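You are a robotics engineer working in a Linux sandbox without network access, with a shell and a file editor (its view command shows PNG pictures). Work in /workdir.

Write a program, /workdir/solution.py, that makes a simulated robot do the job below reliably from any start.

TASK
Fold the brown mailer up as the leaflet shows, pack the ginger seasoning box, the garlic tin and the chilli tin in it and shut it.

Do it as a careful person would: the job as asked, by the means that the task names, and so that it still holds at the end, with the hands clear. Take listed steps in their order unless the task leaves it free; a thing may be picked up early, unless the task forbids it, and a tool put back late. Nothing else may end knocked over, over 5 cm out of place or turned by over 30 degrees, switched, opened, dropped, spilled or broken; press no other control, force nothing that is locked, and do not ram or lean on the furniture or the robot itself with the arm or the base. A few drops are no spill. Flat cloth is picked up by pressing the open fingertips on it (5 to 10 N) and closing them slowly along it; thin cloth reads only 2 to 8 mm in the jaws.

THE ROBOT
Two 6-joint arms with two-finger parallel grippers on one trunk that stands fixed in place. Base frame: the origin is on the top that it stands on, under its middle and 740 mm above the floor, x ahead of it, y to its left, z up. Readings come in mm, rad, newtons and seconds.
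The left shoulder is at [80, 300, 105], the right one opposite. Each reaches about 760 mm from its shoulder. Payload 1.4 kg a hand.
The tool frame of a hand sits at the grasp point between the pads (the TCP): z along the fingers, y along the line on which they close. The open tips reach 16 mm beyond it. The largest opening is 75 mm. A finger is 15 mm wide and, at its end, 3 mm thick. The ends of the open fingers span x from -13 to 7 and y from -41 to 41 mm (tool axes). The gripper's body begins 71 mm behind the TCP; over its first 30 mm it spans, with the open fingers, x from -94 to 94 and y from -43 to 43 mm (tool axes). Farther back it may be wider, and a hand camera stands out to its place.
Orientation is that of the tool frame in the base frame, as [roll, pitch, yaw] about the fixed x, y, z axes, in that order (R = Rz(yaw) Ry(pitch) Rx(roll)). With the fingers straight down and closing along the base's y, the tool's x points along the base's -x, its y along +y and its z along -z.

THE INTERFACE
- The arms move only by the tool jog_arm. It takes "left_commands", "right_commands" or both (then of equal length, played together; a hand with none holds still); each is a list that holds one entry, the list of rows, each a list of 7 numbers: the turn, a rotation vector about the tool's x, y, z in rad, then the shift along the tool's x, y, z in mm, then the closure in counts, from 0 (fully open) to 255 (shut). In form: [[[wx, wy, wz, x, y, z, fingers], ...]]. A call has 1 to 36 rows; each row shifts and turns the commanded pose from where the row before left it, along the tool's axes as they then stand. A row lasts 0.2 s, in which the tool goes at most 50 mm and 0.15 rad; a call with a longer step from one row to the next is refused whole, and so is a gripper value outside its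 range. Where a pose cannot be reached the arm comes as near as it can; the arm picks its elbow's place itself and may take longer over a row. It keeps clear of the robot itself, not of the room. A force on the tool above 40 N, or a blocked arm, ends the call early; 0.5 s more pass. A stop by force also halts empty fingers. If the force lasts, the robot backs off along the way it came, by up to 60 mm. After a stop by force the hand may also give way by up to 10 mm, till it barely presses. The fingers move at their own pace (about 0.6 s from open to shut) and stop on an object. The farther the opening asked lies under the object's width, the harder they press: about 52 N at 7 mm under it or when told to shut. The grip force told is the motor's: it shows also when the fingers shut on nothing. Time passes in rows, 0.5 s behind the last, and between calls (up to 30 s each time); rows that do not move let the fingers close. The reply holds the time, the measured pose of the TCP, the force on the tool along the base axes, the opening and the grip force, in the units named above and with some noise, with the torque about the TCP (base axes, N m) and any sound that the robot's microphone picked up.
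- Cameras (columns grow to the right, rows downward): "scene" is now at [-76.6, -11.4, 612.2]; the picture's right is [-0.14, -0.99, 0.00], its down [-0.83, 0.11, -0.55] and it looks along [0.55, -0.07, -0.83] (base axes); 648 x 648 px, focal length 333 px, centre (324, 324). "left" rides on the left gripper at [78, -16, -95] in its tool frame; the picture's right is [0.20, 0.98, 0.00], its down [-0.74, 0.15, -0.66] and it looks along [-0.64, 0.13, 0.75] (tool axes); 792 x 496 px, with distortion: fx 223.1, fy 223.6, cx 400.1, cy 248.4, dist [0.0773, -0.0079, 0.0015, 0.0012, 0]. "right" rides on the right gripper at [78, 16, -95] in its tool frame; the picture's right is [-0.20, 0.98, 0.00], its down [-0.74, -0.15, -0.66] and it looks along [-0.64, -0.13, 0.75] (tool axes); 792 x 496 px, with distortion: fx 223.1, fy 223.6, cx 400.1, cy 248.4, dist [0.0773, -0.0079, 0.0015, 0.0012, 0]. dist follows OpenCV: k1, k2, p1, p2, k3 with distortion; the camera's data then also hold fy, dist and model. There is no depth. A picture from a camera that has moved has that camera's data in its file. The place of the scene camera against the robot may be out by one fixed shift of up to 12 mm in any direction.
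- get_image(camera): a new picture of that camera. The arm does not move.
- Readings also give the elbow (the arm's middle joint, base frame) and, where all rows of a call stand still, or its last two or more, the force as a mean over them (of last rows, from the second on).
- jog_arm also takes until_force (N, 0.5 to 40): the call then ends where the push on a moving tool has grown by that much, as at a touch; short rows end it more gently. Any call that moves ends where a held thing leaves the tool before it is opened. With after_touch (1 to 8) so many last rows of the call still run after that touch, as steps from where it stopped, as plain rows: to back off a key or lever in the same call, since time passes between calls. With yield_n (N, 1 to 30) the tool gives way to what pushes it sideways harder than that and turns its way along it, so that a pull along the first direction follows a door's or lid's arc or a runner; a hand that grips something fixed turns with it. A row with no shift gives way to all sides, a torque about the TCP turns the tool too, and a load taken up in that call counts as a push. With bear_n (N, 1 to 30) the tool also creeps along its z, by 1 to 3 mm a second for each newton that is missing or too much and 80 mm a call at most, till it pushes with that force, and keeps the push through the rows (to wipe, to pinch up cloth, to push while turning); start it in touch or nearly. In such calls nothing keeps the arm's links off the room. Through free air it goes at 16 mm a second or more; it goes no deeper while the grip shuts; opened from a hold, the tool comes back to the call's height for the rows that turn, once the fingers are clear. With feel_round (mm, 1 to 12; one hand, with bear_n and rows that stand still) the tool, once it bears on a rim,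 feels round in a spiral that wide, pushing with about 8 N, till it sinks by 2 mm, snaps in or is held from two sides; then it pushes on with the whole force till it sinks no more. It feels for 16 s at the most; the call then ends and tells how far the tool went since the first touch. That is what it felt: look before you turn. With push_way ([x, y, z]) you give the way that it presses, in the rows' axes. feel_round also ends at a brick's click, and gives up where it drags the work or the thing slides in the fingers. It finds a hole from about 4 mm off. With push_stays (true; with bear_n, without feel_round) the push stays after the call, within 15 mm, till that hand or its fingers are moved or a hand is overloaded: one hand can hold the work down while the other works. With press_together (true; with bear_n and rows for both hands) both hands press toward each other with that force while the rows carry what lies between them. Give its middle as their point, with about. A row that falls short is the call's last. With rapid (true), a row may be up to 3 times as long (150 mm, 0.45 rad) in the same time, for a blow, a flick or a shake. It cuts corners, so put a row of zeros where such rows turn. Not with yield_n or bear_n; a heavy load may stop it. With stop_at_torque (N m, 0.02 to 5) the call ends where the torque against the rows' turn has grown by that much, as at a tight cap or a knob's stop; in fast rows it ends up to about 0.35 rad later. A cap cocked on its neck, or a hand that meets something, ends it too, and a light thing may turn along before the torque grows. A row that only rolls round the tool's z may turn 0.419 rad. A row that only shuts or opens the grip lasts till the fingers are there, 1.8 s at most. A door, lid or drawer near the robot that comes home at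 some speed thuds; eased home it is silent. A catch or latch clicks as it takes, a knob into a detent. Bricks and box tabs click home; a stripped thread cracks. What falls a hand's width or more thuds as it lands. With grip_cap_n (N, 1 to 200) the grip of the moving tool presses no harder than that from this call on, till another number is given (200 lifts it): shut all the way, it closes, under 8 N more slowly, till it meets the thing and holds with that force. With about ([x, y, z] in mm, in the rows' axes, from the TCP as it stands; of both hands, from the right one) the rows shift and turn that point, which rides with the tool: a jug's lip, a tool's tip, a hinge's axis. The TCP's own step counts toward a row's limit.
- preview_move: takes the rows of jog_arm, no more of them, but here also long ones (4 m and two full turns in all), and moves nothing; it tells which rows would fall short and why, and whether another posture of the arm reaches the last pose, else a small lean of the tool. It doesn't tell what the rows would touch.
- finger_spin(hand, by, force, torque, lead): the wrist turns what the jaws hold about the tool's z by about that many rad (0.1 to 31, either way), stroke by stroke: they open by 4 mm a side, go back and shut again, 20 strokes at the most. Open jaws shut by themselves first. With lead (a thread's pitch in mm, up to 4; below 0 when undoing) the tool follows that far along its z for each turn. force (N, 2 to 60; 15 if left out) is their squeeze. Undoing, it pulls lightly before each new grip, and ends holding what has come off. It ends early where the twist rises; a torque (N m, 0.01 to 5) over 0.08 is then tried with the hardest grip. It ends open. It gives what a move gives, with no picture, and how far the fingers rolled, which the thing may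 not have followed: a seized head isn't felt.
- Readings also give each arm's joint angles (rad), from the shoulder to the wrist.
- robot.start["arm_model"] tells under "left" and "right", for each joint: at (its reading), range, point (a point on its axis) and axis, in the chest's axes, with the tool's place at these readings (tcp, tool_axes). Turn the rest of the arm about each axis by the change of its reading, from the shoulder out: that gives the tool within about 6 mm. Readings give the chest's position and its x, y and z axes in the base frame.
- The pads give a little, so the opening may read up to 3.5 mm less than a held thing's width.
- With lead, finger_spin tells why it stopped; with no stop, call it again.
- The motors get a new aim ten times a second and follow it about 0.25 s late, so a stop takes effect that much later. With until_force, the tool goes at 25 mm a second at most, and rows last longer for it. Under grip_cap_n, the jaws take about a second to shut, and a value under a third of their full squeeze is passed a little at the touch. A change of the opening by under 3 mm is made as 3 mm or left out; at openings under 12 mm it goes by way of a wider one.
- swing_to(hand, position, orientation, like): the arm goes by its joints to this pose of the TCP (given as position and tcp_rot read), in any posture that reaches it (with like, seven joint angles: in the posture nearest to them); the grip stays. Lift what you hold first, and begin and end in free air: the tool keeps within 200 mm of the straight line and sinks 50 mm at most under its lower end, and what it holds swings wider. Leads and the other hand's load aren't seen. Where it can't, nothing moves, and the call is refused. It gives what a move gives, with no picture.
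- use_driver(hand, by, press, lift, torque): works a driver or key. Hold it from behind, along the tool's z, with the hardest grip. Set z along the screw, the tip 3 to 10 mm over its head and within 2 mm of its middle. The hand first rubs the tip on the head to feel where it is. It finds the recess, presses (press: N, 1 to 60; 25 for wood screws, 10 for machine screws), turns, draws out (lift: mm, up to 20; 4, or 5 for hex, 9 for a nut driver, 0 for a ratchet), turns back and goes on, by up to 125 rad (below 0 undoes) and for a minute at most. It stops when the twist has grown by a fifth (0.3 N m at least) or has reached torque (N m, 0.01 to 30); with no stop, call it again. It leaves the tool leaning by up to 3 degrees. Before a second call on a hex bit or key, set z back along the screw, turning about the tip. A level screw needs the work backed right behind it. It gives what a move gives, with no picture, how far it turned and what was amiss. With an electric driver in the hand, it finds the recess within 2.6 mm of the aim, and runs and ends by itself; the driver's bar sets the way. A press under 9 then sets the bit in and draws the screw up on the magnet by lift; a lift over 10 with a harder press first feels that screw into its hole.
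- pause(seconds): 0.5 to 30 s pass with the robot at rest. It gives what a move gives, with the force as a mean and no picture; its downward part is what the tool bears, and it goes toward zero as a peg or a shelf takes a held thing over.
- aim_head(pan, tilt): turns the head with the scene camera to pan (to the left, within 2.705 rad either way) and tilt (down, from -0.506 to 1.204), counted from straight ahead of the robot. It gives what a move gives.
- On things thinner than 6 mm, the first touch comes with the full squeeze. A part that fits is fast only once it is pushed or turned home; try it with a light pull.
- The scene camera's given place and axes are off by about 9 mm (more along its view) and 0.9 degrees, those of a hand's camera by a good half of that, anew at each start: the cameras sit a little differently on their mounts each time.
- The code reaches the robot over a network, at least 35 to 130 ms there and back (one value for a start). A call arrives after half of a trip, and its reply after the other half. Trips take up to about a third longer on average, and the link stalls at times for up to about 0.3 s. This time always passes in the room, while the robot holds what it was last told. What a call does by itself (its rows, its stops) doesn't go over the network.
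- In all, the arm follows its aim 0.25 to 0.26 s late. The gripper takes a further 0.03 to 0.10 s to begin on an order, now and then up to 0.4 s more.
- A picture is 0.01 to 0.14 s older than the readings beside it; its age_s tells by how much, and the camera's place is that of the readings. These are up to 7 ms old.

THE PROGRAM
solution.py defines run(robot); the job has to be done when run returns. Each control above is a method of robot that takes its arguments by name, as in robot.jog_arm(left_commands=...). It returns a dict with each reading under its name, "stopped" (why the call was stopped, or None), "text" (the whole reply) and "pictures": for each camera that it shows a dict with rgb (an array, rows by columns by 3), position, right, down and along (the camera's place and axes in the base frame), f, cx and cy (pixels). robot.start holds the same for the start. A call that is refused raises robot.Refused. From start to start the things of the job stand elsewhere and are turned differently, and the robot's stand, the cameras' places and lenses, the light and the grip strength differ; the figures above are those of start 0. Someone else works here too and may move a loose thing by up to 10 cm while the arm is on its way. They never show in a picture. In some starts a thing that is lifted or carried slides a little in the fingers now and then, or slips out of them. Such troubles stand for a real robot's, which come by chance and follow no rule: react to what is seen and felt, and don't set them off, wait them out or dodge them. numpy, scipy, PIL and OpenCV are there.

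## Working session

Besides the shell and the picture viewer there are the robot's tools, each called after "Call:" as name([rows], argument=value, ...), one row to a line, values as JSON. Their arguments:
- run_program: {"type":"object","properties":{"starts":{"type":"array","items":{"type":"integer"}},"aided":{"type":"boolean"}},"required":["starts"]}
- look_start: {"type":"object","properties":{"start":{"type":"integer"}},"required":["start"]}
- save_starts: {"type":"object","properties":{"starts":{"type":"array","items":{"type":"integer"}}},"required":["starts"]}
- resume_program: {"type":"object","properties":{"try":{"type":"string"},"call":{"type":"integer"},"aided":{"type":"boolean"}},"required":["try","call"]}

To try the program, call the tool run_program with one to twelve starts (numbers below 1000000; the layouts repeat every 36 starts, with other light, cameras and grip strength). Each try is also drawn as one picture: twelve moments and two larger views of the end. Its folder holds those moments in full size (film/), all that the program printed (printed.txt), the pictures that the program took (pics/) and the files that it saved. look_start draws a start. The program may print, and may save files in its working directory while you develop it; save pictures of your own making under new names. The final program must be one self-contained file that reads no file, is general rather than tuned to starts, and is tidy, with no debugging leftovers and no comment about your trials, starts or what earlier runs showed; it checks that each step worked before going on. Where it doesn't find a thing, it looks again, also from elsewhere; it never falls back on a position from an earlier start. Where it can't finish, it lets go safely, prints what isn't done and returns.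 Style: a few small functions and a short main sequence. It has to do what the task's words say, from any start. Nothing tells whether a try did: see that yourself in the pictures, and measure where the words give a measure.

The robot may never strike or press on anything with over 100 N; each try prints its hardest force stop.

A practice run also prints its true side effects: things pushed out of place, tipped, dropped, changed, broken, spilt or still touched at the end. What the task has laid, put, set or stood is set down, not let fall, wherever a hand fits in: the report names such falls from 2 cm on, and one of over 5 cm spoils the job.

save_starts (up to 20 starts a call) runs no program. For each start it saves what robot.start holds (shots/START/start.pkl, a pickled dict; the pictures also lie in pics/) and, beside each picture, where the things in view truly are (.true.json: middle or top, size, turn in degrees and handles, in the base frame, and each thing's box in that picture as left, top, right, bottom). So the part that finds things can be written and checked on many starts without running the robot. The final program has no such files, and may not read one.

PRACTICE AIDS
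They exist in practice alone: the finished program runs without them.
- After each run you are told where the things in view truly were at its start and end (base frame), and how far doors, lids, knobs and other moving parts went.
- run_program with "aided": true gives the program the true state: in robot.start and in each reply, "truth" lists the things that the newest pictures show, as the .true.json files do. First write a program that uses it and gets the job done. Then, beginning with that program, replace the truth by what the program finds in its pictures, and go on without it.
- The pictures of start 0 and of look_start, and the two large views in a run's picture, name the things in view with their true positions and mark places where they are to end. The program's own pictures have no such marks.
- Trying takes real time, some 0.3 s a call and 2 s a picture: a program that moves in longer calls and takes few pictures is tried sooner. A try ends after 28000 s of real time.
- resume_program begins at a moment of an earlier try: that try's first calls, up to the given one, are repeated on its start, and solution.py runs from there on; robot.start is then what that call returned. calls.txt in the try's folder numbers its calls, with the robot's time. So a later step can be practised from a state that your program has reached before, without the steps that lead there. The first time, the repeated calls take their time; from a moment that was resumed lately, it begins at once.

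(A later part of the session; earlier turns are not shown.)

```bash
cd /workdir; cat src/a_geometry.py src/b_arm.py src/c_box.py
```

```text
"""Folds a roll-end mailer from its flat blank, packs three goods in it and shuts it."""
import cv2
import numpy as np
from scipy.ndimage import map_coordinates
from scipy.spatial.transform import Rotation

# ---------------------------------------------------------------- geometry

X, Y, Z = np.eye(3)
HANDS = ('left', 'right')
SIDE = {'left': 1, 'right': -1}
OTHER = {'left': 'right', 'right': 'left'}


class Failed(Exception):
    """A step did not work and the job cannot go on."""


def vec(*a):
    return np.array(a, float)


def unit(v):
    return v / (np.linalg.norm(v, axis=-1, keepdims=True) + 1e-12)


def rot(v):
    return cv2.Rodrigues(np.asarray(v, float))[0]


def turn(axis, degrees):
    return rot(axis * np.radians(degrees))


def log(R):
    return Rotation.from_matrix(R).as_rotvec()


def heading(degrees):
    return turn(Z, degrees)[:, 0]


def frame(z, x):
    """Tool axes with the fingers along z and the camera side toward x."""
    z = unit(z)
    y = unit(np.cross(z, x))
    return np.column_stack([np.cross(y, z), y, z])


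def solve(residuals, x, scales, robust=slice(None)):
    """Gauss-Newton steps; residuals beyond the scale of a step count for little."""
    for scale in scales:
        r = residuals(x)
        J = np.stack([(residuals(x + d * 1e-3) - r) / 1e-3 for d in np.eye(len(x))], 1)
        w = np.ones(len(r))
        w[robust] = 1 / (1 + (r[robust] / scale) ** 2)
        x = x - np.linalg.solve(J.T @ (J * w[:, None]), J.T @ (w * r))
    return x


# ---------------------------------------------------------------- the arms

Q_LOW = vec(-2.58, -1.535, 0.035, -1.535, 0.035, -2.059)
Q_HIGH = vec(3.01, 2.059, 3.054, 1.535, 3.106, 2.059)
WRIST = vec(-44, 0, -166.3)
UPPER, FORE, FORE_BEND, LINK = 264.0, np.hypot(245, 60), np.arctan2(60, 245), 74.0
FRICTION = np.radians([0.12, 0.2, 0.15, 0.45, 0.55, 0.55])
STIFFNESS = vec(250, 330, 330, 16, 15, 9) * 1000
SAG = 0.2
# Expected size of an arm's errors: joint zeros (deg), tool place at the start (mm), camera mount (mm, deg).
ARM_ERROR = vec(0.8, 0.8, 0.8, 4, 4, 4, 2.5, 2.5, 2.5, 4, 4, 4, 0.6, 0.6, 0.6)


def base_of(hand):
    return vec(60, 300 * SIDE[hand], 105)


def ik(hand, p, R):
    """Joint angles for a tool pose, and the least room to a limit (rad; below 0: out of reach)."""
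    w = p + R @ WRIST - base_of(hand)
    yaw = np.arctan2(w[1], w[0])
    out, across = vec(np.cos(yaw), np.sin(yaw), 0), vec(-np.sin(yaw), np.cos(yaw), 0)
    z = R[:, 2]
    pitch = np.arctan2(-z[2], z @ out)
    link = out * np.cos(pitch) - Z * np.sin(pitch)
    a, b = (w - LINK * link) @ out - 20, (w - LINK * link)[2]
    r = np.hypot(a, b)
    bend = np.arccos(np.clip((r * r - UPPER ** 2 - FORE ** 2) / (2 * UPPER * FORE), -1, 1))
    q2 = np.arctan2(a, b) - np.arctan2(FORE * np.sin(bend), UPPER + FORE * np.cos(bend))
    q3 = bend + FORE_BEND
    q4 = (pitch - q2 - q3 + 1.5 * np.pi) % (2 * np.pi) - np.pi
    x0 = np.cross(across, link)
    roll = np.arctan2(R[:, 0] @ np.cross(z, x0), R[:, 0] @ x0)
    s = -SIDE[hand]
    q = vec(s * yaw, q2, q3, q4, np.pi / 2 - s * np.arcsin(np.clip(z @ across, -1, 1)), s * roll)
    return q, min((q - Q_LOW).min(), (Q_HIGH - q).min(), (UPPER + FORE - 8 - r) / 50)


def fk(hand, q):
    """Tool pose for joint angles, and the places of shoulder, elbow and the two wrist joints."""
    s = -SIDE[hand]
    R = rot(Z * s * q[0])
    shoulder = base_of(hand) + R @ X * 20
    R = R @ rot(Y * q[1])
    elbow = shoulder + R @ Z * UPPER
    R = R @ rot(Y * (q[2] - np.pi / 2))
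    pitch = elbow + R @ vec(245, 0, 60)
    R = R @ rot(Y * q[3])
    wrist = pitch + R @ X * LINK
    R = R @ rot(-Z * s * (q[4] - np.pi / 2)) @ rot(X * s * q[5]) @ rot(Y * np.pi / 2)
    return wrist - R @ WRIST, R, (shoulder, elbow, pitch, wrist)


class Arm:
    """One arm: its readings, what it was last told, and how its true pose differs from the readings."""

    def __init__(self, hand, start):
        self.hand = hand
        self.read(start)
        self.first = self.q
        self.set_error(np.zeros(15))
        self.forget_aim()
        self.opening = 75.0 if self.gap > 73 else self.gap
        picture = start['pictures'][hand]
        p, R = self.told
        self.mount = (R.T @ (vec(*picture['position']) - p),
                      np.array([picture[k] for k in ('right', 'down', 'along')]) @ R)

    def read(self, reply):
        self.gap = reply[self.hand + '_finger_gap']
        self.force = vec(*reply[self.hand + '_wrist_force'])
        self.reading = (vec(*reply[self.hand + '_position']),
                        Rotation.from_euler('xyz', reply[self.hand + '_tcp_rot']).as_matrix())
        self.q = ik(self.hand, *self.reading)[0]

    def set_error(self, error):
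        self.error = error
        self.zero = np.radians(error[:6])
        self.shift = (fk(self.hand, self.first)[0] - fk(self.hand, self.first + self.zero)[0]
                      + error[6:9] - 2.5 * Z)

    def forget_aim(self):
        self.told, self.aim = self.reading, self.q
        self.lead, self.trim = np.zeros(6), np.zeros(6)

    def pose(self, q=None):
        p, R, _ = fk(self.hand, (self.q if q is None else q) + self.zero)
        return p + self.shift, R

    @property
    def goal(self):
        return (*self.pose(self.aim), self.opening)

    def joints(self, p, R):
        q, room = ik(self.hand, p - self.shift, R)
        q = q - self.zero
        return q, min((q - Q_LOW).min(), (Q_HIGH - q).min(), room + 0.1)

    def pressing(self, goal, force, point):
        """What to ask of the soft joints so that the hand stays at a goal while it pushes at a point."""
        p, R, opening = goal
        q, lever = self.joints(p, R)[0], R.T @ (point - p)
        moved = np.array([a + A @ lever for a, A in map(self.pose, q + 1e-4 * np.eye(6))])
        p, R = self.pose(q + (moved - point) @ force * 1e4 / STIFFNESS)
        return p + SAG * force[2] * Z, R, opening

    def camera_in_tool(self):
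        return self.mount[0] + self.error[9:12], self.mount[1] @ rot(np.radians(self.error[12:]))

    def camera(self, q=None):
        """Place of the hand camera and its axes (rows: right, down, along)."""
        (p, R), (place, axes) = self.pose(q), self.camera_in_tool()
        return p + R @ place, axes @ R.T

    def row(self, q, opening):
        """The jog row to the joint angles q, led by the friction of each joint."""
        self.lead = np.clip(self.lead + 4 * (q - self.aim), -FRICTION, FRICTION)
        (p0, R0), (p, R, _) = self.told, fk(self.hand, q + self.lead + self.trim)
        spin, shift = log(R0.T @ R), R0.T @ (p - p0)
        step = np.r_[spin, shift] / max(1, np.linalg.norm(spin) / 0.148, np.linalg.norm(shift) / 49)
        self.told, self.aim, self.opening = (p0 + R0 @ step[3:], R0 @ rot(step[:3])), q, opening
        return [*map(float, step), int(round(np.clip(255 * (1 - opening / 75), 0, 255)))]

    def balls(self):
        """Spheres (middle, radius) that hold the arm down to the gripper's body."""
        shoulder, elbow, pitch, wrist = fk(self.hand, self.q)[2]
        p, R = self.pose()
        chain = [shoulder * vec(1, 1, 0), shoulder, elbow, pitch, wrist, p + R @ vec(-44, 0, -75)]
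        return [(a + (b - a) * s, 48) for a, b in zip(chain, chain[1:]) for s in np.linspace(0, 1, 9)]


# ---------------------------------------------------------------- the mailer
# Flat coordinates in mm: u toward the front wall, v along it, origin in the middle of the base.

CARD = 3.0


def mirrored(half):
    return half + [(u, -v) for u, v in half[::-1]]


def make_panels():
    """Each panel as (parent, point on its crease, way from the crease to its free edge, outline)."""
    panels = {
        'base': (None, (0, 0), (1, 0), mirrored([(56.5, 98.3), (-56.5, 98.3)])),
        'front': ('base', (56.5, 0), (1, 0),
                  mirrored([(110, 3), (113, 8), (120, 10), (120, 96.3), (56.5, 96.3)])),
        'back': ('base', (-56.5, 0), (-1, 0), mirrored([(-56.5, 96.3), (-119.5, 96.3)])),
        'lid': ('back', (-119.5, 0), (-1, 0), mirrored([(-119.5, 87.4), (-230, 87.4)])),
        'tuck': ('lid', (-230, 0), (-1, 0), mirrored([(-230, 82.7), (-264, 82.7), (-280, 78), (-287, 63)])),
    }
    ear = [(59.6, 95), (118, 95), (116.3, 123), (102, 148.2), (62.5, 148.2), (59.6, 146)]
    wing = [(-122.7, 87.4), (-128.5, 106), (-136, 116), (-152.4, 130.8), (-170, 141.7), (-204.6, 141.7),
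            (-224, 87.4)]
    edge = [(51, 230.4), (41.7, 230.4), (39.7, 233.1), (19.9, 233.1), (17.9, 230.4)]
    for s, name in ((1, '+'), (-1, '-')):
        parts = {
            'front ear': ('front', 95, ear),
            'back ear': ('back', 95, [(-u, v) for u, v in ear]),
            'outer': ('base', 98.3, [(58.1, 98.3), (58.1, 161.3), (-58.1, 161.3), (-58.1, 98.3)]),
            'top': ('outer' + name, 161.3, [(54.2, 161.3), (54.2, 168.2), (-54.2, 168.2), (-54.2, 161.3)]),
            'inner': ('top' + name, 168.2,
                      [(54.2, 168.2)] + edge + [(-u, v) for u, v in edge[::-1]] + [(-54.2, 168.2)]),
            'wing': ('lid', 87.4, wing)}
        for part, (parent, crease, outline) in parts.items():
            panels[part + name] = (parent, (0, s * crease), (0, s), [(u, s * v) for u, v in outline])
    return {name: (parent, vec(*point, CARD / 2), vec(*way, 0), np.array(outline, float))
            for name, (parent, point, way, outline) in panels.items()}


PANELS = make_panels()
NAMES = list(PANELS)
SLOTS = [np.array([(u - 11.8, v - 2.6), (u + 11.8, v - 2.6), (u + 11.8, v + 2.6), (u - 11.8, v + 2.6)])
         for u in (-29.9, 29.9) for v in (-92.4, 92.4)]


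def panel_map():
    """The index of the panel at each mm of the flat blank, from (-300, -250) on; -1 where there is none."""
    labels = np.full((450, 500), -1, np.int32)
    for label, outline in [*enumerate(p[3] for p in PANELS.values()), *((-1, slot) for slot in SLOTS)]:
        cv2.fillPoly(labels, [np.int32((outline[:, ::-1] + (250, 300)) * 16)], label, shift=4)
    return labels


def edge_points():
    """Points along all edges: place, tangent, outward normal, panel, and whether the edge is a crease."""
    rows = []
    for index, outline, hole in [*((i, p[3], 1) for i, p in enumerate(PANELS.values())),
                                 *((0, slot, -1) for slot in SLOTS)]:
        _, point, way, _ = PANELS[NAMES[index]]
        ahead = np.roll(outline, -1, 0)
        sense = hole * np.sign(np.sum(outline[:, 0] * ahead[:, 1] - outline[:, 1] * ahead[:, 0]))
        for a, b in zip(outline, ahead):
            length = np.linalg.norm(b - a)
            t = (b - a) / max(length, 1e-6)
            n = sense * vec(t[1], -t[0])
            count = int(length / (5 if hole > 0 else 3))
            for s in (np.arange(count) + 0.5) / max(count, 1):
                p = a + (b - a) * s
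                crease = index > 0 and abs((p - point[:2]) @ way[:2]) < 0.1
                child = hole > 0 and any(parent == NAMES[index] and abs((p - q[:2]) @ w[:2]) < 2
                                         for parent, q, w, _ in PANELS.values())
                if not child:
                    rows.append([*p, CARD / 2, *t, 0, *n, 0, index, crease])
    rows = np.array(rows)
    return rows[:, :3], rows[:, 3:6], rows[:, 6:9], rows[:, 9].astype(int), rows[:, 10] > 0


LABELS = panel_map()
EDGE_PLACE, EDGE_TANGENT, EDGE_NORMAL, EDGE_PANEL, EDGE_CREASE = edge_points()


class Box:
    """The mailer's state: x, y, heading of its front and the angle of each crease (mm, degrees)."""

    def __init__(self, x, y, front):
        self.state = np.r_[x, y, front, np.zeros(len(NAMES) - 1)]

    def __getitem__(self, name):
        return self.state[2 + NAMES.index(name)]

    def __setitem__(self, name, angle):
        self.state[2 + NAMES.index(name)] = angle

    @property
    def middle(self):
        return vec(*self.state[:2], 0)

    @property
    def axes(self):
        return turn(Z, self.state[2])

    def at(self, u, v, z):
        return self.middle + self.axes @ vec(u, v, z)

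    def way(self, u, v, z):
        return self.axes @ unit(vec(u, v, z))


def panel_poses(state):
    """Rotation and shift of each panel from flat coordinates into the base frame."""
    Rs, ts = [turn(Z, state[2])], [vec(*state[:2], 0)]
    for (parent, point, way, _), angle in zip(list(PANELS.values())[1:], state[3:]):
        i, R = NAMES.index(parent), turn(vec(way[1], -way[0], 0), angle)
        Rs.append(Rs[i] @ R)
        ts.append(ts[i] + Rs[i] @ (point - R @ point))
    return np.array(Rs), np.array(ts)


class Crease:
    """A place on the crease of a panel, as the box now stands; along counts in flat u or v."""

    def __init__(self, box, name, along):
        parent, point, way, _ = PANELS[name]
        R, t = (part[NAMES.index(parent)] for part in panel_poses(box.state))
        self.point = t + R @ (point + along * abs(vec(way[1], way[0], 0)))
        self.way, self.up, self.angle = R @ way, R[:, 2], box[name]
        self.axis = np.cross(self.way, self.up)

    def at(self, radius, angle, inward=0):
        """The point at a radius on the panel bent to an angle, or so many mm off it."""
        return self.point + turn(self.axis, angle) @ (radius * self.way + inward * self.up)


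def card_along(poses, origin, points, skip):
    """For rays from origin through points, the share of the way at which they first meet card."""
    Rs, ts = poses
    o = np.einsum('pji,pj->pi', Rs, origin - ts)
    d = np.einsum('pji,nj->npi', Rs, points - origin)
    s = (CARD / 2 - o[:, 2]) / np.where(abs(d[..., 2]) < 1e-9, 1e-9, d[..., 2])
    cell = np.clip(o[:, :2] + d[..., :2] * s[..., None] + (300.5, 250.5), 0, (449, 499)).astype(int)
    index = np.arange(len(Rs))
    hit = (LABELS[cell[..., 0], cell[..., 1]] == index) & (s > 0) & (index != skip[:, None])
    return np.where(hit, s, np.inf).min(1)
```

```bash
cd /workdir; cat src/d_view.py src/e_rig.py src/f_skills.py src/z_dev.py
```

```text
# ---------------------------------------------------------------- seeing

FINGER = np.array([(8, -1, 18), (8, 5, 18), (-15, -1, 10), (9, 1, -70), (9, 28, -70), (9, 27, -50),
                   (-70, 1, -55), (-70, 27, -55)], float)
BODY = np.array([(x, y, z) for x in (-90, 8) for y in (-50, 50) for z in (-110, -60)], float)
MAST = [(Z * z, 65 if z < 60 else 35) for z in range(0, 400, 25)]


class View:
    """A picture with its camera's pose, and a mask of what the robot itself hides in it."""

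    def __init__(self, picture, place, axes, arms=()):
        self.rgb, self.place, self.axes = picture['rgb'], place, axes
        self.f = vec(picture['f'], picture.get('fy', picture['f']))
        self.centre = vec(picture['cx'], picture['cy'])
        self.lens = picture.get('dist', np.zeros(5))
        smooth = cv2.GaussianBlur(self.rgb.astype(np.float32), (0, 0), 0.7)
        self.light = np.log(smooth.sum(2) + 30)
        brown = smooth[..., 0] - smooth[..., 2]
        self.brown = brown / max(np.percentile(brown, 95), 25)
        self.hidden = np.zeros(self.rgb.shape[:2], np.uint8)
        self.hide(MAST + [ball for arm in arms for ball in arm.balls()], arms)

    def project(self, points, place=None, axes=None):
        local = (points - (self.place if place is None else place)) @ (self.axes if axes is None else axes).T
        x, y = (local[..., i] / np.maximum(local[..., 2], 1e-3) for i in (0, 1))
        k1, k2, p1, p2, _ = self.lens
        r2 = np.minimum(x * x + y * y, 5.0)
        k = 1 + k1 * r2 + k2 * r2 * r2
        return np.stack([x * k + 2 * p1 * x * y + p2 * (r2 + 2 * x * x),
                         y * k + p1 * (r2 + 2 * y * y) + 2 * p2 * x * y], -1).clip(-9, 9) * self.f + self.centre

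    def hide(self, balls, arms):
        shapes = [middle + radius * unit(np.array([(x, y, z) for x in (-1, 0, 1) for y in (-1, 0, 1)
                                                   for z in (-1, 0, 1)], float))
                  for middle, radius in balls if np.linalg.norm(middle - self.place) > 150]
        for arm in arms:
            p, R = arm.pose()
            shapes += [p + part @ R.T for part in
                       (BODY, *((FINGER + Y * arm.gap / 2) * (1, s, 1) for s in (1, -1)))]
        for corners in shapes:
            if ((corners - self.place) @ self.axes[2]).min() > 5:
                cv2.fillConvexPoly(self.hidden, cv2.convexHull(np.int32(self.project(corners))), 1)
        self.hidden = cv2.dilate(self.hidden, np.ones((7, 7)))

    def shows(self, points, pixels):
        inside = ((pixels > 3) & (pixels < vec(*self.hidden.shape[::-1]) - 4)).all(-1)
        return (inside & ((points - self.place) @ self.axes[2] > 20)
                & (self.sample(self.hidden, pixels, 0) == 0))

    @staticmethod
    def sample(image, pixels, order=1):
        return map_coordinates(image, [pixels[..., 1], pixels[..., 0]], order=order, mode='nearest')


def outline(view, state, chosen=slice(None)):
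    """The box's visible edges in a view: panel, flat place, pixel, outward normal, and card behind or not."""
    poses = Rs, ts = panel_poses(state)
    panel, crease = EDGE_PANEL[chosen], EDGE_CREASE[chosen]
    R = Rs[panel]
    place, tangent, normal = (np.einsum('nij,nj->ni', R, a[chosen])
                              for a in (EDGE_PLACE, EDGE_TANGENT, EDGE_NORMAL))
    place += ts[panel]
    sight = unit(view.place - place)
    facing, side = (sight * R[:, :, 2]).sum(1), (sight * normal).sum(1)
    flat = EDGE_PLACE[chosen] - Z * (CARD / 2 * np.sign(facing * side))[:, None]
    edge = np.einsum('nij,nj->ni', R, flat) + ts[panel]
    across = unit(np.cross(tangent, sight))
    across *= np.sign((across * normal).sum(1, keepdims=True) + 1e-9)
    pixel = view.project(edge)
    along = unit(view.project(edge + 0.5 * tangent) - pixel)[:, ::-1] * (1, -1)
    along *= np.sign(((view.project(edge + 0.5 * across) - pixel) * along).sum(1, keepdims=True) + 1e-9)
    distance = np.linalg.norm(view.place - place, axis=1)
    beyond = card_along(poses, view.place, edge + 2.5 * across, panel)
    seen = (view.shows(edge, pixel) & ((card_along(poses, view.place, edge - across, panel) - 1) * distance > -4)
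            & (abs(beyond - 1) * distance > 6) & (abs((tangent * sight).sum(1)) < 0.95)
            & (~crease | (state[2 + panel] > 30)))
    return panel[seen], flat[seen], pixel[seen], along[seen], np.isfinite(beyond)[seen]


def edge_strength(view, pixel, normal, on_card, reach):
    """How much the picture looks like an edge of the card at each step along the normals."""
    steps = np.arange(-reach - 1, reach + 1.01, 0.5)
    at = pixel[:, None] + steps[:, None] * normal[:, None]
    brown, light = view.sample(view.brown, at), view.sample(view.light, at)
    strength = np.where(on_card[:, None], 2 * abs(light[:, :-4] - light[:, 4:]), brown[:, :-4] - brown[:, 4:])
    return steps[2:-2], strength * (view.sample(view.hidden, at[:, 2:-2], 0) == 0)


def match_edges(view, state, reach):
    """Visible edge points with the pixel at which the picture shows them, and how many were looked for."""
    panel, flat, pixel, normal, on_card = outline(view, state)
    steps, strength = edge_strength(view, pixel, normal, on_card, reach)
    best = np.clip((strength * np.exp(-0.8 * (steps / reach) ** 2)).argmax(1), 1, len(steps) - 2)
    a, b, c = (strength[np.arange(len(best)), best + k] for k in (-1, 0, 1))
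    offset = steps[best] + 0.5 * np.clip(0.5 * (a - c) / (a - 2 * b + c - 1e-6), -1, 1)
    found = b > 0.12
    return panel[found], flat[found], (pixel + offset[:, None] * normal)[found], normal[found], len(found)


def fit(views, state, spread, camera_spread, reaches):
    """Fits the box's state and each camera's pose to the edges in the views.

    The spreads tell how far each may be off. Gives the state and the share of edge points that match."""
    free = np.flatnonzero(spread)
    poses = [(view.place, view.axes) for view in views]
    scale = np.r_[spread[free], np.tile(np.repeat(camera_spread, 3), len(views))]
    x, start = np.zeros(len(scale)), state.copy()

    def unpack(x):
        now = start.copy()
        now[free] += x[:len(free)]
        return now, [(place + d[:3], axes @ rot(np.radians(d[3:])))
                     for (place, axes), d in zip(poses, x[len(free):].reshape(-1, 6))]

    def residuals(x):
        now, cameras = unpack(x)
        Rs, ts = panel_poses(now)
        return np.concatenate([x / scale] + [
            0.5 * ((view.project(np.einsum('nij,nj->ni', Rs[panel], flat) + ts[panel], *camera) - pixel)
                   * normal).sum(1)
            for view, camera, (panel, flat, pixel, normal, _) in zip(views, cameras, matches)])

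    for reach in reaches:
        matches = [match_edges(view, state, reach) for view in views]
        x = solve(residuals, x, (reach / 4, max(reach / 12, 0.3)), slice(len(x), None))
        state, cameras = unpack(x)
        for view, camera in zip(views, cameras):
            view.place, view.axes = camera
    good = np.sum(abs(residuals(x)[len(x):]) < 0.6)
    return state, good / max(sum(m[4] for m in matches), 1), good


def table_map(view, height, step=5.0):
    """The picture laid on a level plane: the points, their colours and whether each is in sight."""
    x, y = np.meshgrid(np.arange(-200, 620, step), np.arange(-700, 760, step), indexing='ij')
    points = np.dstack([x, y, 0 * x + height])
    pixels = view.project(points)
    colours = cv2.remap(view.rgb, *np.float32(pixels).transpose(2, 0, 1), cv2.INTER_LINEAR)
    return points, np.float32(colours), view.shows(points, pixels)


def best_placing(evidence, points, shape, headings):
    """Lays a shape (a square mask about its origin) over a map: best score, place and heading."""
    found, middle = [], (len(shape) - 1) / 2
    for degrees in headings:
        turned = cv2.warpAffine(shape, cv2.getRotationMatrix2D((middle, middle), degrees, 1), shape.shape)
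        ring = cv2.dilate(turned, np.ones((9, 9))) - turned
        kernel = turned / turned.sum() - ring / ring.sum()
        score = cv2.filter2D(evidence, -1, kernel, borderType=cv2.BORDER_CONSTANT)
        found.append((score.max(), *points.reshape(-1, 3)[score.argmax(), :2], degrees))
    return max(found)


def find_blank(view):
    """The flat blank in a picture of the scene camera, or None."""
    points, colours, seen = table_map(view, CARD)
    warm = (colours[..., 0] - colours[..., 2]) / (colours.sum(2) + 20)
    warm -= np.median(warm[seen & (abs(points[..., 0] - 150) < 150)].clip(max=np.percentile(warm[seen], 40)))
    shape = np.float32(np.pad(LABELS >= 0, ((25, 176), (75, 76)))[::5, ::5])
    evidence = np.float32((np.clip(warm / 0.15, 0, 1) - 0.5) * seen)
    _, *placing = best_placing(evidence, points, shape, range(-180, 180, 4))
    box = Box(*placing)
    box.state, share, _ = fit([view], box.state, np.r_[60, 60, 20, np.zeros(16)], (9, 0.9), (10, 6, 4, 3))
    return box if share > 0.6 else None


# ---------------------------------------------------------------- moving

TIP = 16.0
OPEN, SHUT = 75.0, 0.0


def lean(toward, degrees, camera):
    """Tool axes: fingers down with the camera on the given side, then leant to point toward a way."""
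    return turn(unit(np.cross(toward, Z)), degrees) @ frame(-Z, camera)


def tip_at(point, R, opening, finger=0):
    """The goal that puts one fingertip (+1, -1: on that side of the tool's y; 0: their middle) at a point."""
    return point - R @ vec(0, finger * opening / 2, TIP), R, opening


class Rig:
    """The robot, moved in true poses."""

    def __init__(self, robot):
        self.robot = robot
        self.arms = {hand: Arm(hand, robot.start) for hand in HANDS}
        self.sightings = []

    def take(self, reply):
        for arm in self.arms.values():
            arm.read(reply)
        return reply

    def play(self, plans, hold=0, **options):
        """Runs each hand's list of (joint angles, opening). Gives why it ended early, or None."""
        count = max(map(len, plans.values())) + hold
        for first in range(0, count, 36):
            rows = {hand + '_commands': [[self.arms[hand].row(*plan[min(i, len(plan) - 1)])
                                          for i in range(first, min(first + 36, count))]]
                    for hand, plan in plans.items()}
            reply = self.take(self.robot.jog_arm(**rows, **options))
            if reply['stopped'] or 'out of reach' in reply['text']:
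                for hand in plans:
                    self.arms[hand].forget_aim()
                return reply['stopped'] or 'out of reach'
        return None

    def move(self, paths, pace=30, **options):
        """Takes each hand through its goals (place, axes, opening) in straight lines, pace mm to a row."""
        plans = {hand: [] for hand in paths}
        last = {hand: self.arms[hand].goal for hand in paths}
        for goals in zip(*paths.values()):
            steps = {hand: (p - last[hand][0], log(last[hand][1].T @ R), opening - last[hand][2])
                     for hand, (p, R, opening) in zip(paths, goals)}
            count = 1 + int(max(max(np.linalg.norm(shift), 330 * np.linalg.norm(spin), abs(change) / 2)
                                for shift, spin, change in steps.values()) / pace)
            for hand, (shift, spin, change) in steps.items():
                p, R, opening = last[hand]
                for s in np.arange(1, count + 1) / count:
                    q, room = self.arms[hand].joints(p + shift * s, R @ rot(spin * s))
                    if room < 0:
                        raise Failed(f'the {hand} arm cannot reach {np.round(p + shift * s)}')
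                    plans[hand].append((q, opening + change * s))
            last = dict(zip(paths, goals))
        return self.play(plans, **options)

    def swing(self, goals, floor=60):
        """Takes each hand to its goal by its joints, with the tool no lower than floor on the way."""
        plans = {}
        for hand, (p, R, opening) in goals.items():
            arm = self.arms[hand]
            q, room = arm.joints(p, R)
            if room < 0:
                raise Failed(f'the {hand} arm cannot reach {np.round(p)}')
            arm.trim = arm.trim / 2
            low = min(floor, p[2], arm.goal[0][2])
            plans[hand], last = [], arm.goal
            fine = [arm.pose(arm.aim + (q - arm.aim) * s) for s in np.linspace(0, 1, 150)]
            for place, axes in fine:
                place[2] = max(place[2], low)
            for (place, axes), (ahead, then) in zip(fine, fine[1:]):
                if np.linalg.norm(ahead - last[0]) > 40 or np.linalg.norm(log(then.T @ last[1])) > 0.115:
                    plans[hand].append((arm.joints(place, axes)[0], opening))
                    last = place, axes
            plans[hand].append((q, opening))
        return self.play(plans, hold=1)

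    def reach(self, hand, goals, tolerance, pace=30):
        """Moves a hand through free air, and pushes its joints the last bit to their aim."""
        arm = self.arms[hand]
        self.move({hand: goals}, pace, hold=2)
        for _ in range(3):
            (p, R), (aim, axes, _) = arm.pose(), arm.goal
            if np.linalg.norm(p - aim + TIP * (R - axes)[:, 2]) < tolerance:
                break
            arm.trim = np.clip(arm.trim + 0.8 * (arm.aim - arm.q), -0.03, 0.03)
            self.play({hand: [(arm.aim, arm.opening)]}, hold=1)

    def view(self, camera):
        picture = self.robot.get_image(camera=camera)['pictures'][camera]
        if camera in HANDS:
            return View(picture, *self.arms[camera].camera(), self.arms.values())
        axes = np.array([picture[k] for k in ('right', 'down', 'along')])
        return View(picture, vec(*picture['position']), axes, self.arms.values())

    def aim_head(self, point):
        self.take(self.robot.aim_head(pan=float(np.arctan2(point[1], point[0] + 100)), tilt=float(
            np.clip(np.arctan2(610, np.hypot(point[0] + 80, point[1])), 0, 1.2))))

    def park(self, *hands):
        self.swing({hand: (vec(300, 300 * SIDE[hand], 300), lean(X, 45, -X), OPEN) for hand in hands}, 150)


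# ---------------------------------------------------------------- calibrating

def survey_poses(arm, box, count):
    """Poses with widely differing wrist angles from which the hand camera sees the blank."""
    random, found = np.random.default_rng(0), []
    for _ in range(4000):
        p = box.middle + random.uniform((-90, -160, 80), (120, 160, 190))
        R = lean(heading(random.uniform(0, 360)), random.uniform(0, 48), heading(random.uniform(0, 360)))
        q, room = arm.joints(p, R)
        place, axes = arm.camera(q)
        wrist = p + R @ WRIST
        if (room > 0.2 and q[1] > -0.2 and axes[2, 2] < -0.5 and wrist[1] * SIDE[arm.hand] > -60
                and min(np.hypot(*point[:2]) for point in (p, place, wrist)) > 160
                and np.hypot(*(wrist - base_of(arm.hand))[:2]) > 170
                and np.linalg.norm(place - axes[2] * place[2] / axes[2, 2] - box.middle) < 110):
            found.append((q, (p, R, OPEN)))
    chosen = found[:1]
    while found and len(chosen) < count:
        chosen.append(max(found, key=lambda a: min(np.linalg.norm(a[0] - b[0]) for b in chosen)))
    return [goal for _, goal in sorted(chosen, key=lambda a: a[0][5])]


def adjust(rig, box):
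    """Fits both arms' errors and the blank's place to where the hand cameras found themselves."""
    places = 1 + max(sighting[0] for sighting in rig.sightings)

    def residuals(x):
        for arm, error in zip(rig.arms.values(), x[:30].reshape(2, 15)):
            arm.set_error(error)
        parts = [x[:30] / np.tile(ARM_ERROR, 2)]
        for index, hand, q, state, place, axes in rig.sightings:
            shift = x[30 + 3 * index:][:3]
            middle, R = vec(*state[:2], 0), turn(Z, shift[2])
            p, A = rig.arms[hand].camera(q)
            parts += [(middle + R @ (place - middle) + vec(*shift[:2], 0) - p) / 0.9,
                      np.degrees(log(A.T @ axes @ R.T)) / 0.3]
        return np.concatenate(parts + [x[30:] / 50])

    x = solve(residuals, np.zeros(30 + 3 * places), (100, 10, 4, 2, 2), slice(30, None))
    box.state[:3] = rig.sightings[-1][3][:3] + x[-3:]
    return np.median(abs(residuals(x)[30:]))


def calibrate(rig, box, hands, count=7):
    """Looks at the flat blank from several poses of each hand, to learn the arms' errors and its place."""
    index = 1 + max((sighting[0] for sighting in rig.sightings), default=-1)
    for hand in hands:
        before = len(rig.sightings)
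        for goal in survey_poses(rig.arms[hand], box, count):
            rig.swing({hand: goal}, 80)
            view = rig.view(hand)
            _, share, matched = fit([view], box.state, np.zeros(19), (20, 5), (30, 25, 15, 15, 8, 4, 2.5))
            if share > 0.6 and matched > 80:
                rig.sightings.append((index, hand, rig.arms[hand].q, box.state.copy(), view.place, view.axes))
        rig.park(hand)
        if len(rig.sightings) < before + count // 2:
            raise Failed(f'the {hand} camera does not see the blank well enough')
    return adjust(rig, box)


# ---------------------------------------------------------------- handling

WALL = 63.5


def backed(goal, by, way=None):
    """The same goal, drawn back along the fingers (or shifted along a way)."""
    p, R, opening = goal
    return p + by * (-R[:, 2] if way is None else way), R, opening


def room_for(arm, goals):
    return min(arm.joints(p, R)[1] for p, R, _ in goals)


def corner(R):
    """How far the middle of a leaning fingertip lies above its lower corner."""
    return 7 * abs(R[2, 0]) * Z


def level_hand(arm, crease, lean_in):
    """Tool axes, fingers down and closing across a crease, from which the arm can best lean over it."""
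    def room(R):
        return room_for(arm, [tip_at(crease.point, turn(crease.axis, a) @ R, OPEN, -np.sign(R[:, 1] @ crease.way))
                              for a in (0, lean_in)])

    options = [lean(-side, tilt, side) for tilt in (0, 10, 20) for side in (crease.axis, -crease.axis)]
    return max(options, key=lambda R: min(room(R), 0.15))


def lever(rig, hand, crease, R, lean_in=46, inset=-2):
    """One fingertip presses into the crease, the other shuts on the flap's edge, and the hand leans in."""
    arm, inner, pivot = rig.arms[hand], -np.sign(R[:, 1] @ crease.way), crease.at(inset, 0, 1.5) + corner(R)

    def on_pivot(angle, opening, up=0):
        return tip_at(pivot + up * Z, turn(crease.axis, angle) @ R, opening, inner)

    def pressing(angle, gap, opening):
        return *arm.pressing(on_pivot(angle, gap), -18 * Z, pivot)[:2], opening

    wide = min(WALL * np.cos(np.radians(crease.angle)) + 8 - inset, OPEN)
    rig.swing({hand: on_pivot(-2, wide, 70)})
    rig.reach(hand, [on_pivot(-2, wide, 4)], 1.5)
    rig.move({hand: [on_pivot(-2, wide), pressing(-2, wide, wide)]}, 5)
    rig.play({hand: [(arm.aim, SHUT)]}, hold=4, grip_cap_n=22)
    gap = arm.gap
    lean_in *= gap > 15
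    rig.move({hand: [pressing(a, gap, SHUT) for a in np.linspace(0, lean_in, 6)[1:]]}, 20)
    arm.opening = wide = min(gap + 12, OPEN)
    rig.move({hand: [on_pivot(lean_in, wide, 3), on_pivot(lean_in / 2, OPEN, 12), on_pivot(0, OPEN, 80)]},
             grip_cap_n=200)


def pinch(rig, hand, crease, R, height=9):
    """Shuts the jaws from above on a steep flap, which brings it upright."""
    reach, grip = WALL * np.cos(np.radians(crease.angle)), crease.at(height, 90) + corner(R)
    goal = tip_at(grip + (min(reach, 0) - 7) * crease.way, R, min(abs(reach) + 20, OPEN),
                  -np.sign(R[:, 1] @ crease.way))
    rig.swing({hand: backed(goal, 70)})
    rig.reach(hand, [goal], 4)
    rig.move({hand: [tip_at(grip, R, SHUT)]}, 4, hold=2)


def overfold(rig, box, wall, side, peak=166):
    """One hand pinches a wall's ear and leans the wall in; the other presses it on down."""
    hand = 'right' if side > 0 else 'left'
    other, out = OTHER[hand], box.way(0, side, 0)
    ear, face = Crease(box, wall, 118 * side), Crease(box, wall, -50 * side)
    R, S = lean(-out, 25, -out), lean(out, 25, -out)

    def on_ear(angle, opening):
        A = turn(ear.axis, angle - 90)
        return tip_at(ear.at(20, angle) + A @ corner(R), A @ R, opening)

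    def on_face(angle, radius=45):
        return tip_at(face.at(radius, angle, -4) + corner(S), S, SHUT)

    pinch(rig, hand, ear, R, 20)
    rig.move({hand: [on_ear(a, SHUT) for a in (104, 118, 132)]}, 20)
    rig.swing({other: backed(on_face(110), 70, Z)})
    rig.reach(other, [on_face(122)], 4)
    rig.move({other: [on_face(134)]}, 10)
    rig.move({hand: [on_ear(134, 14), backed(on_ear(134, 14), 75), backed(on_ear(100, 14), 110)]})
    rig.move({other: [on_face(a) for a in np.linspace(134, peak, 4)[1:]]}, 10, hold=1)
    rig.move({other: [on_face(a) for a in (150, 135, 120)] + [backed(on_face(120, 50), -70, face.way * -1),
                                                              backed(on_face(60, 120), 0)]}, 20)

def I(v): return '('+','.join(str(int(round(x))) for x in v)+')'
```

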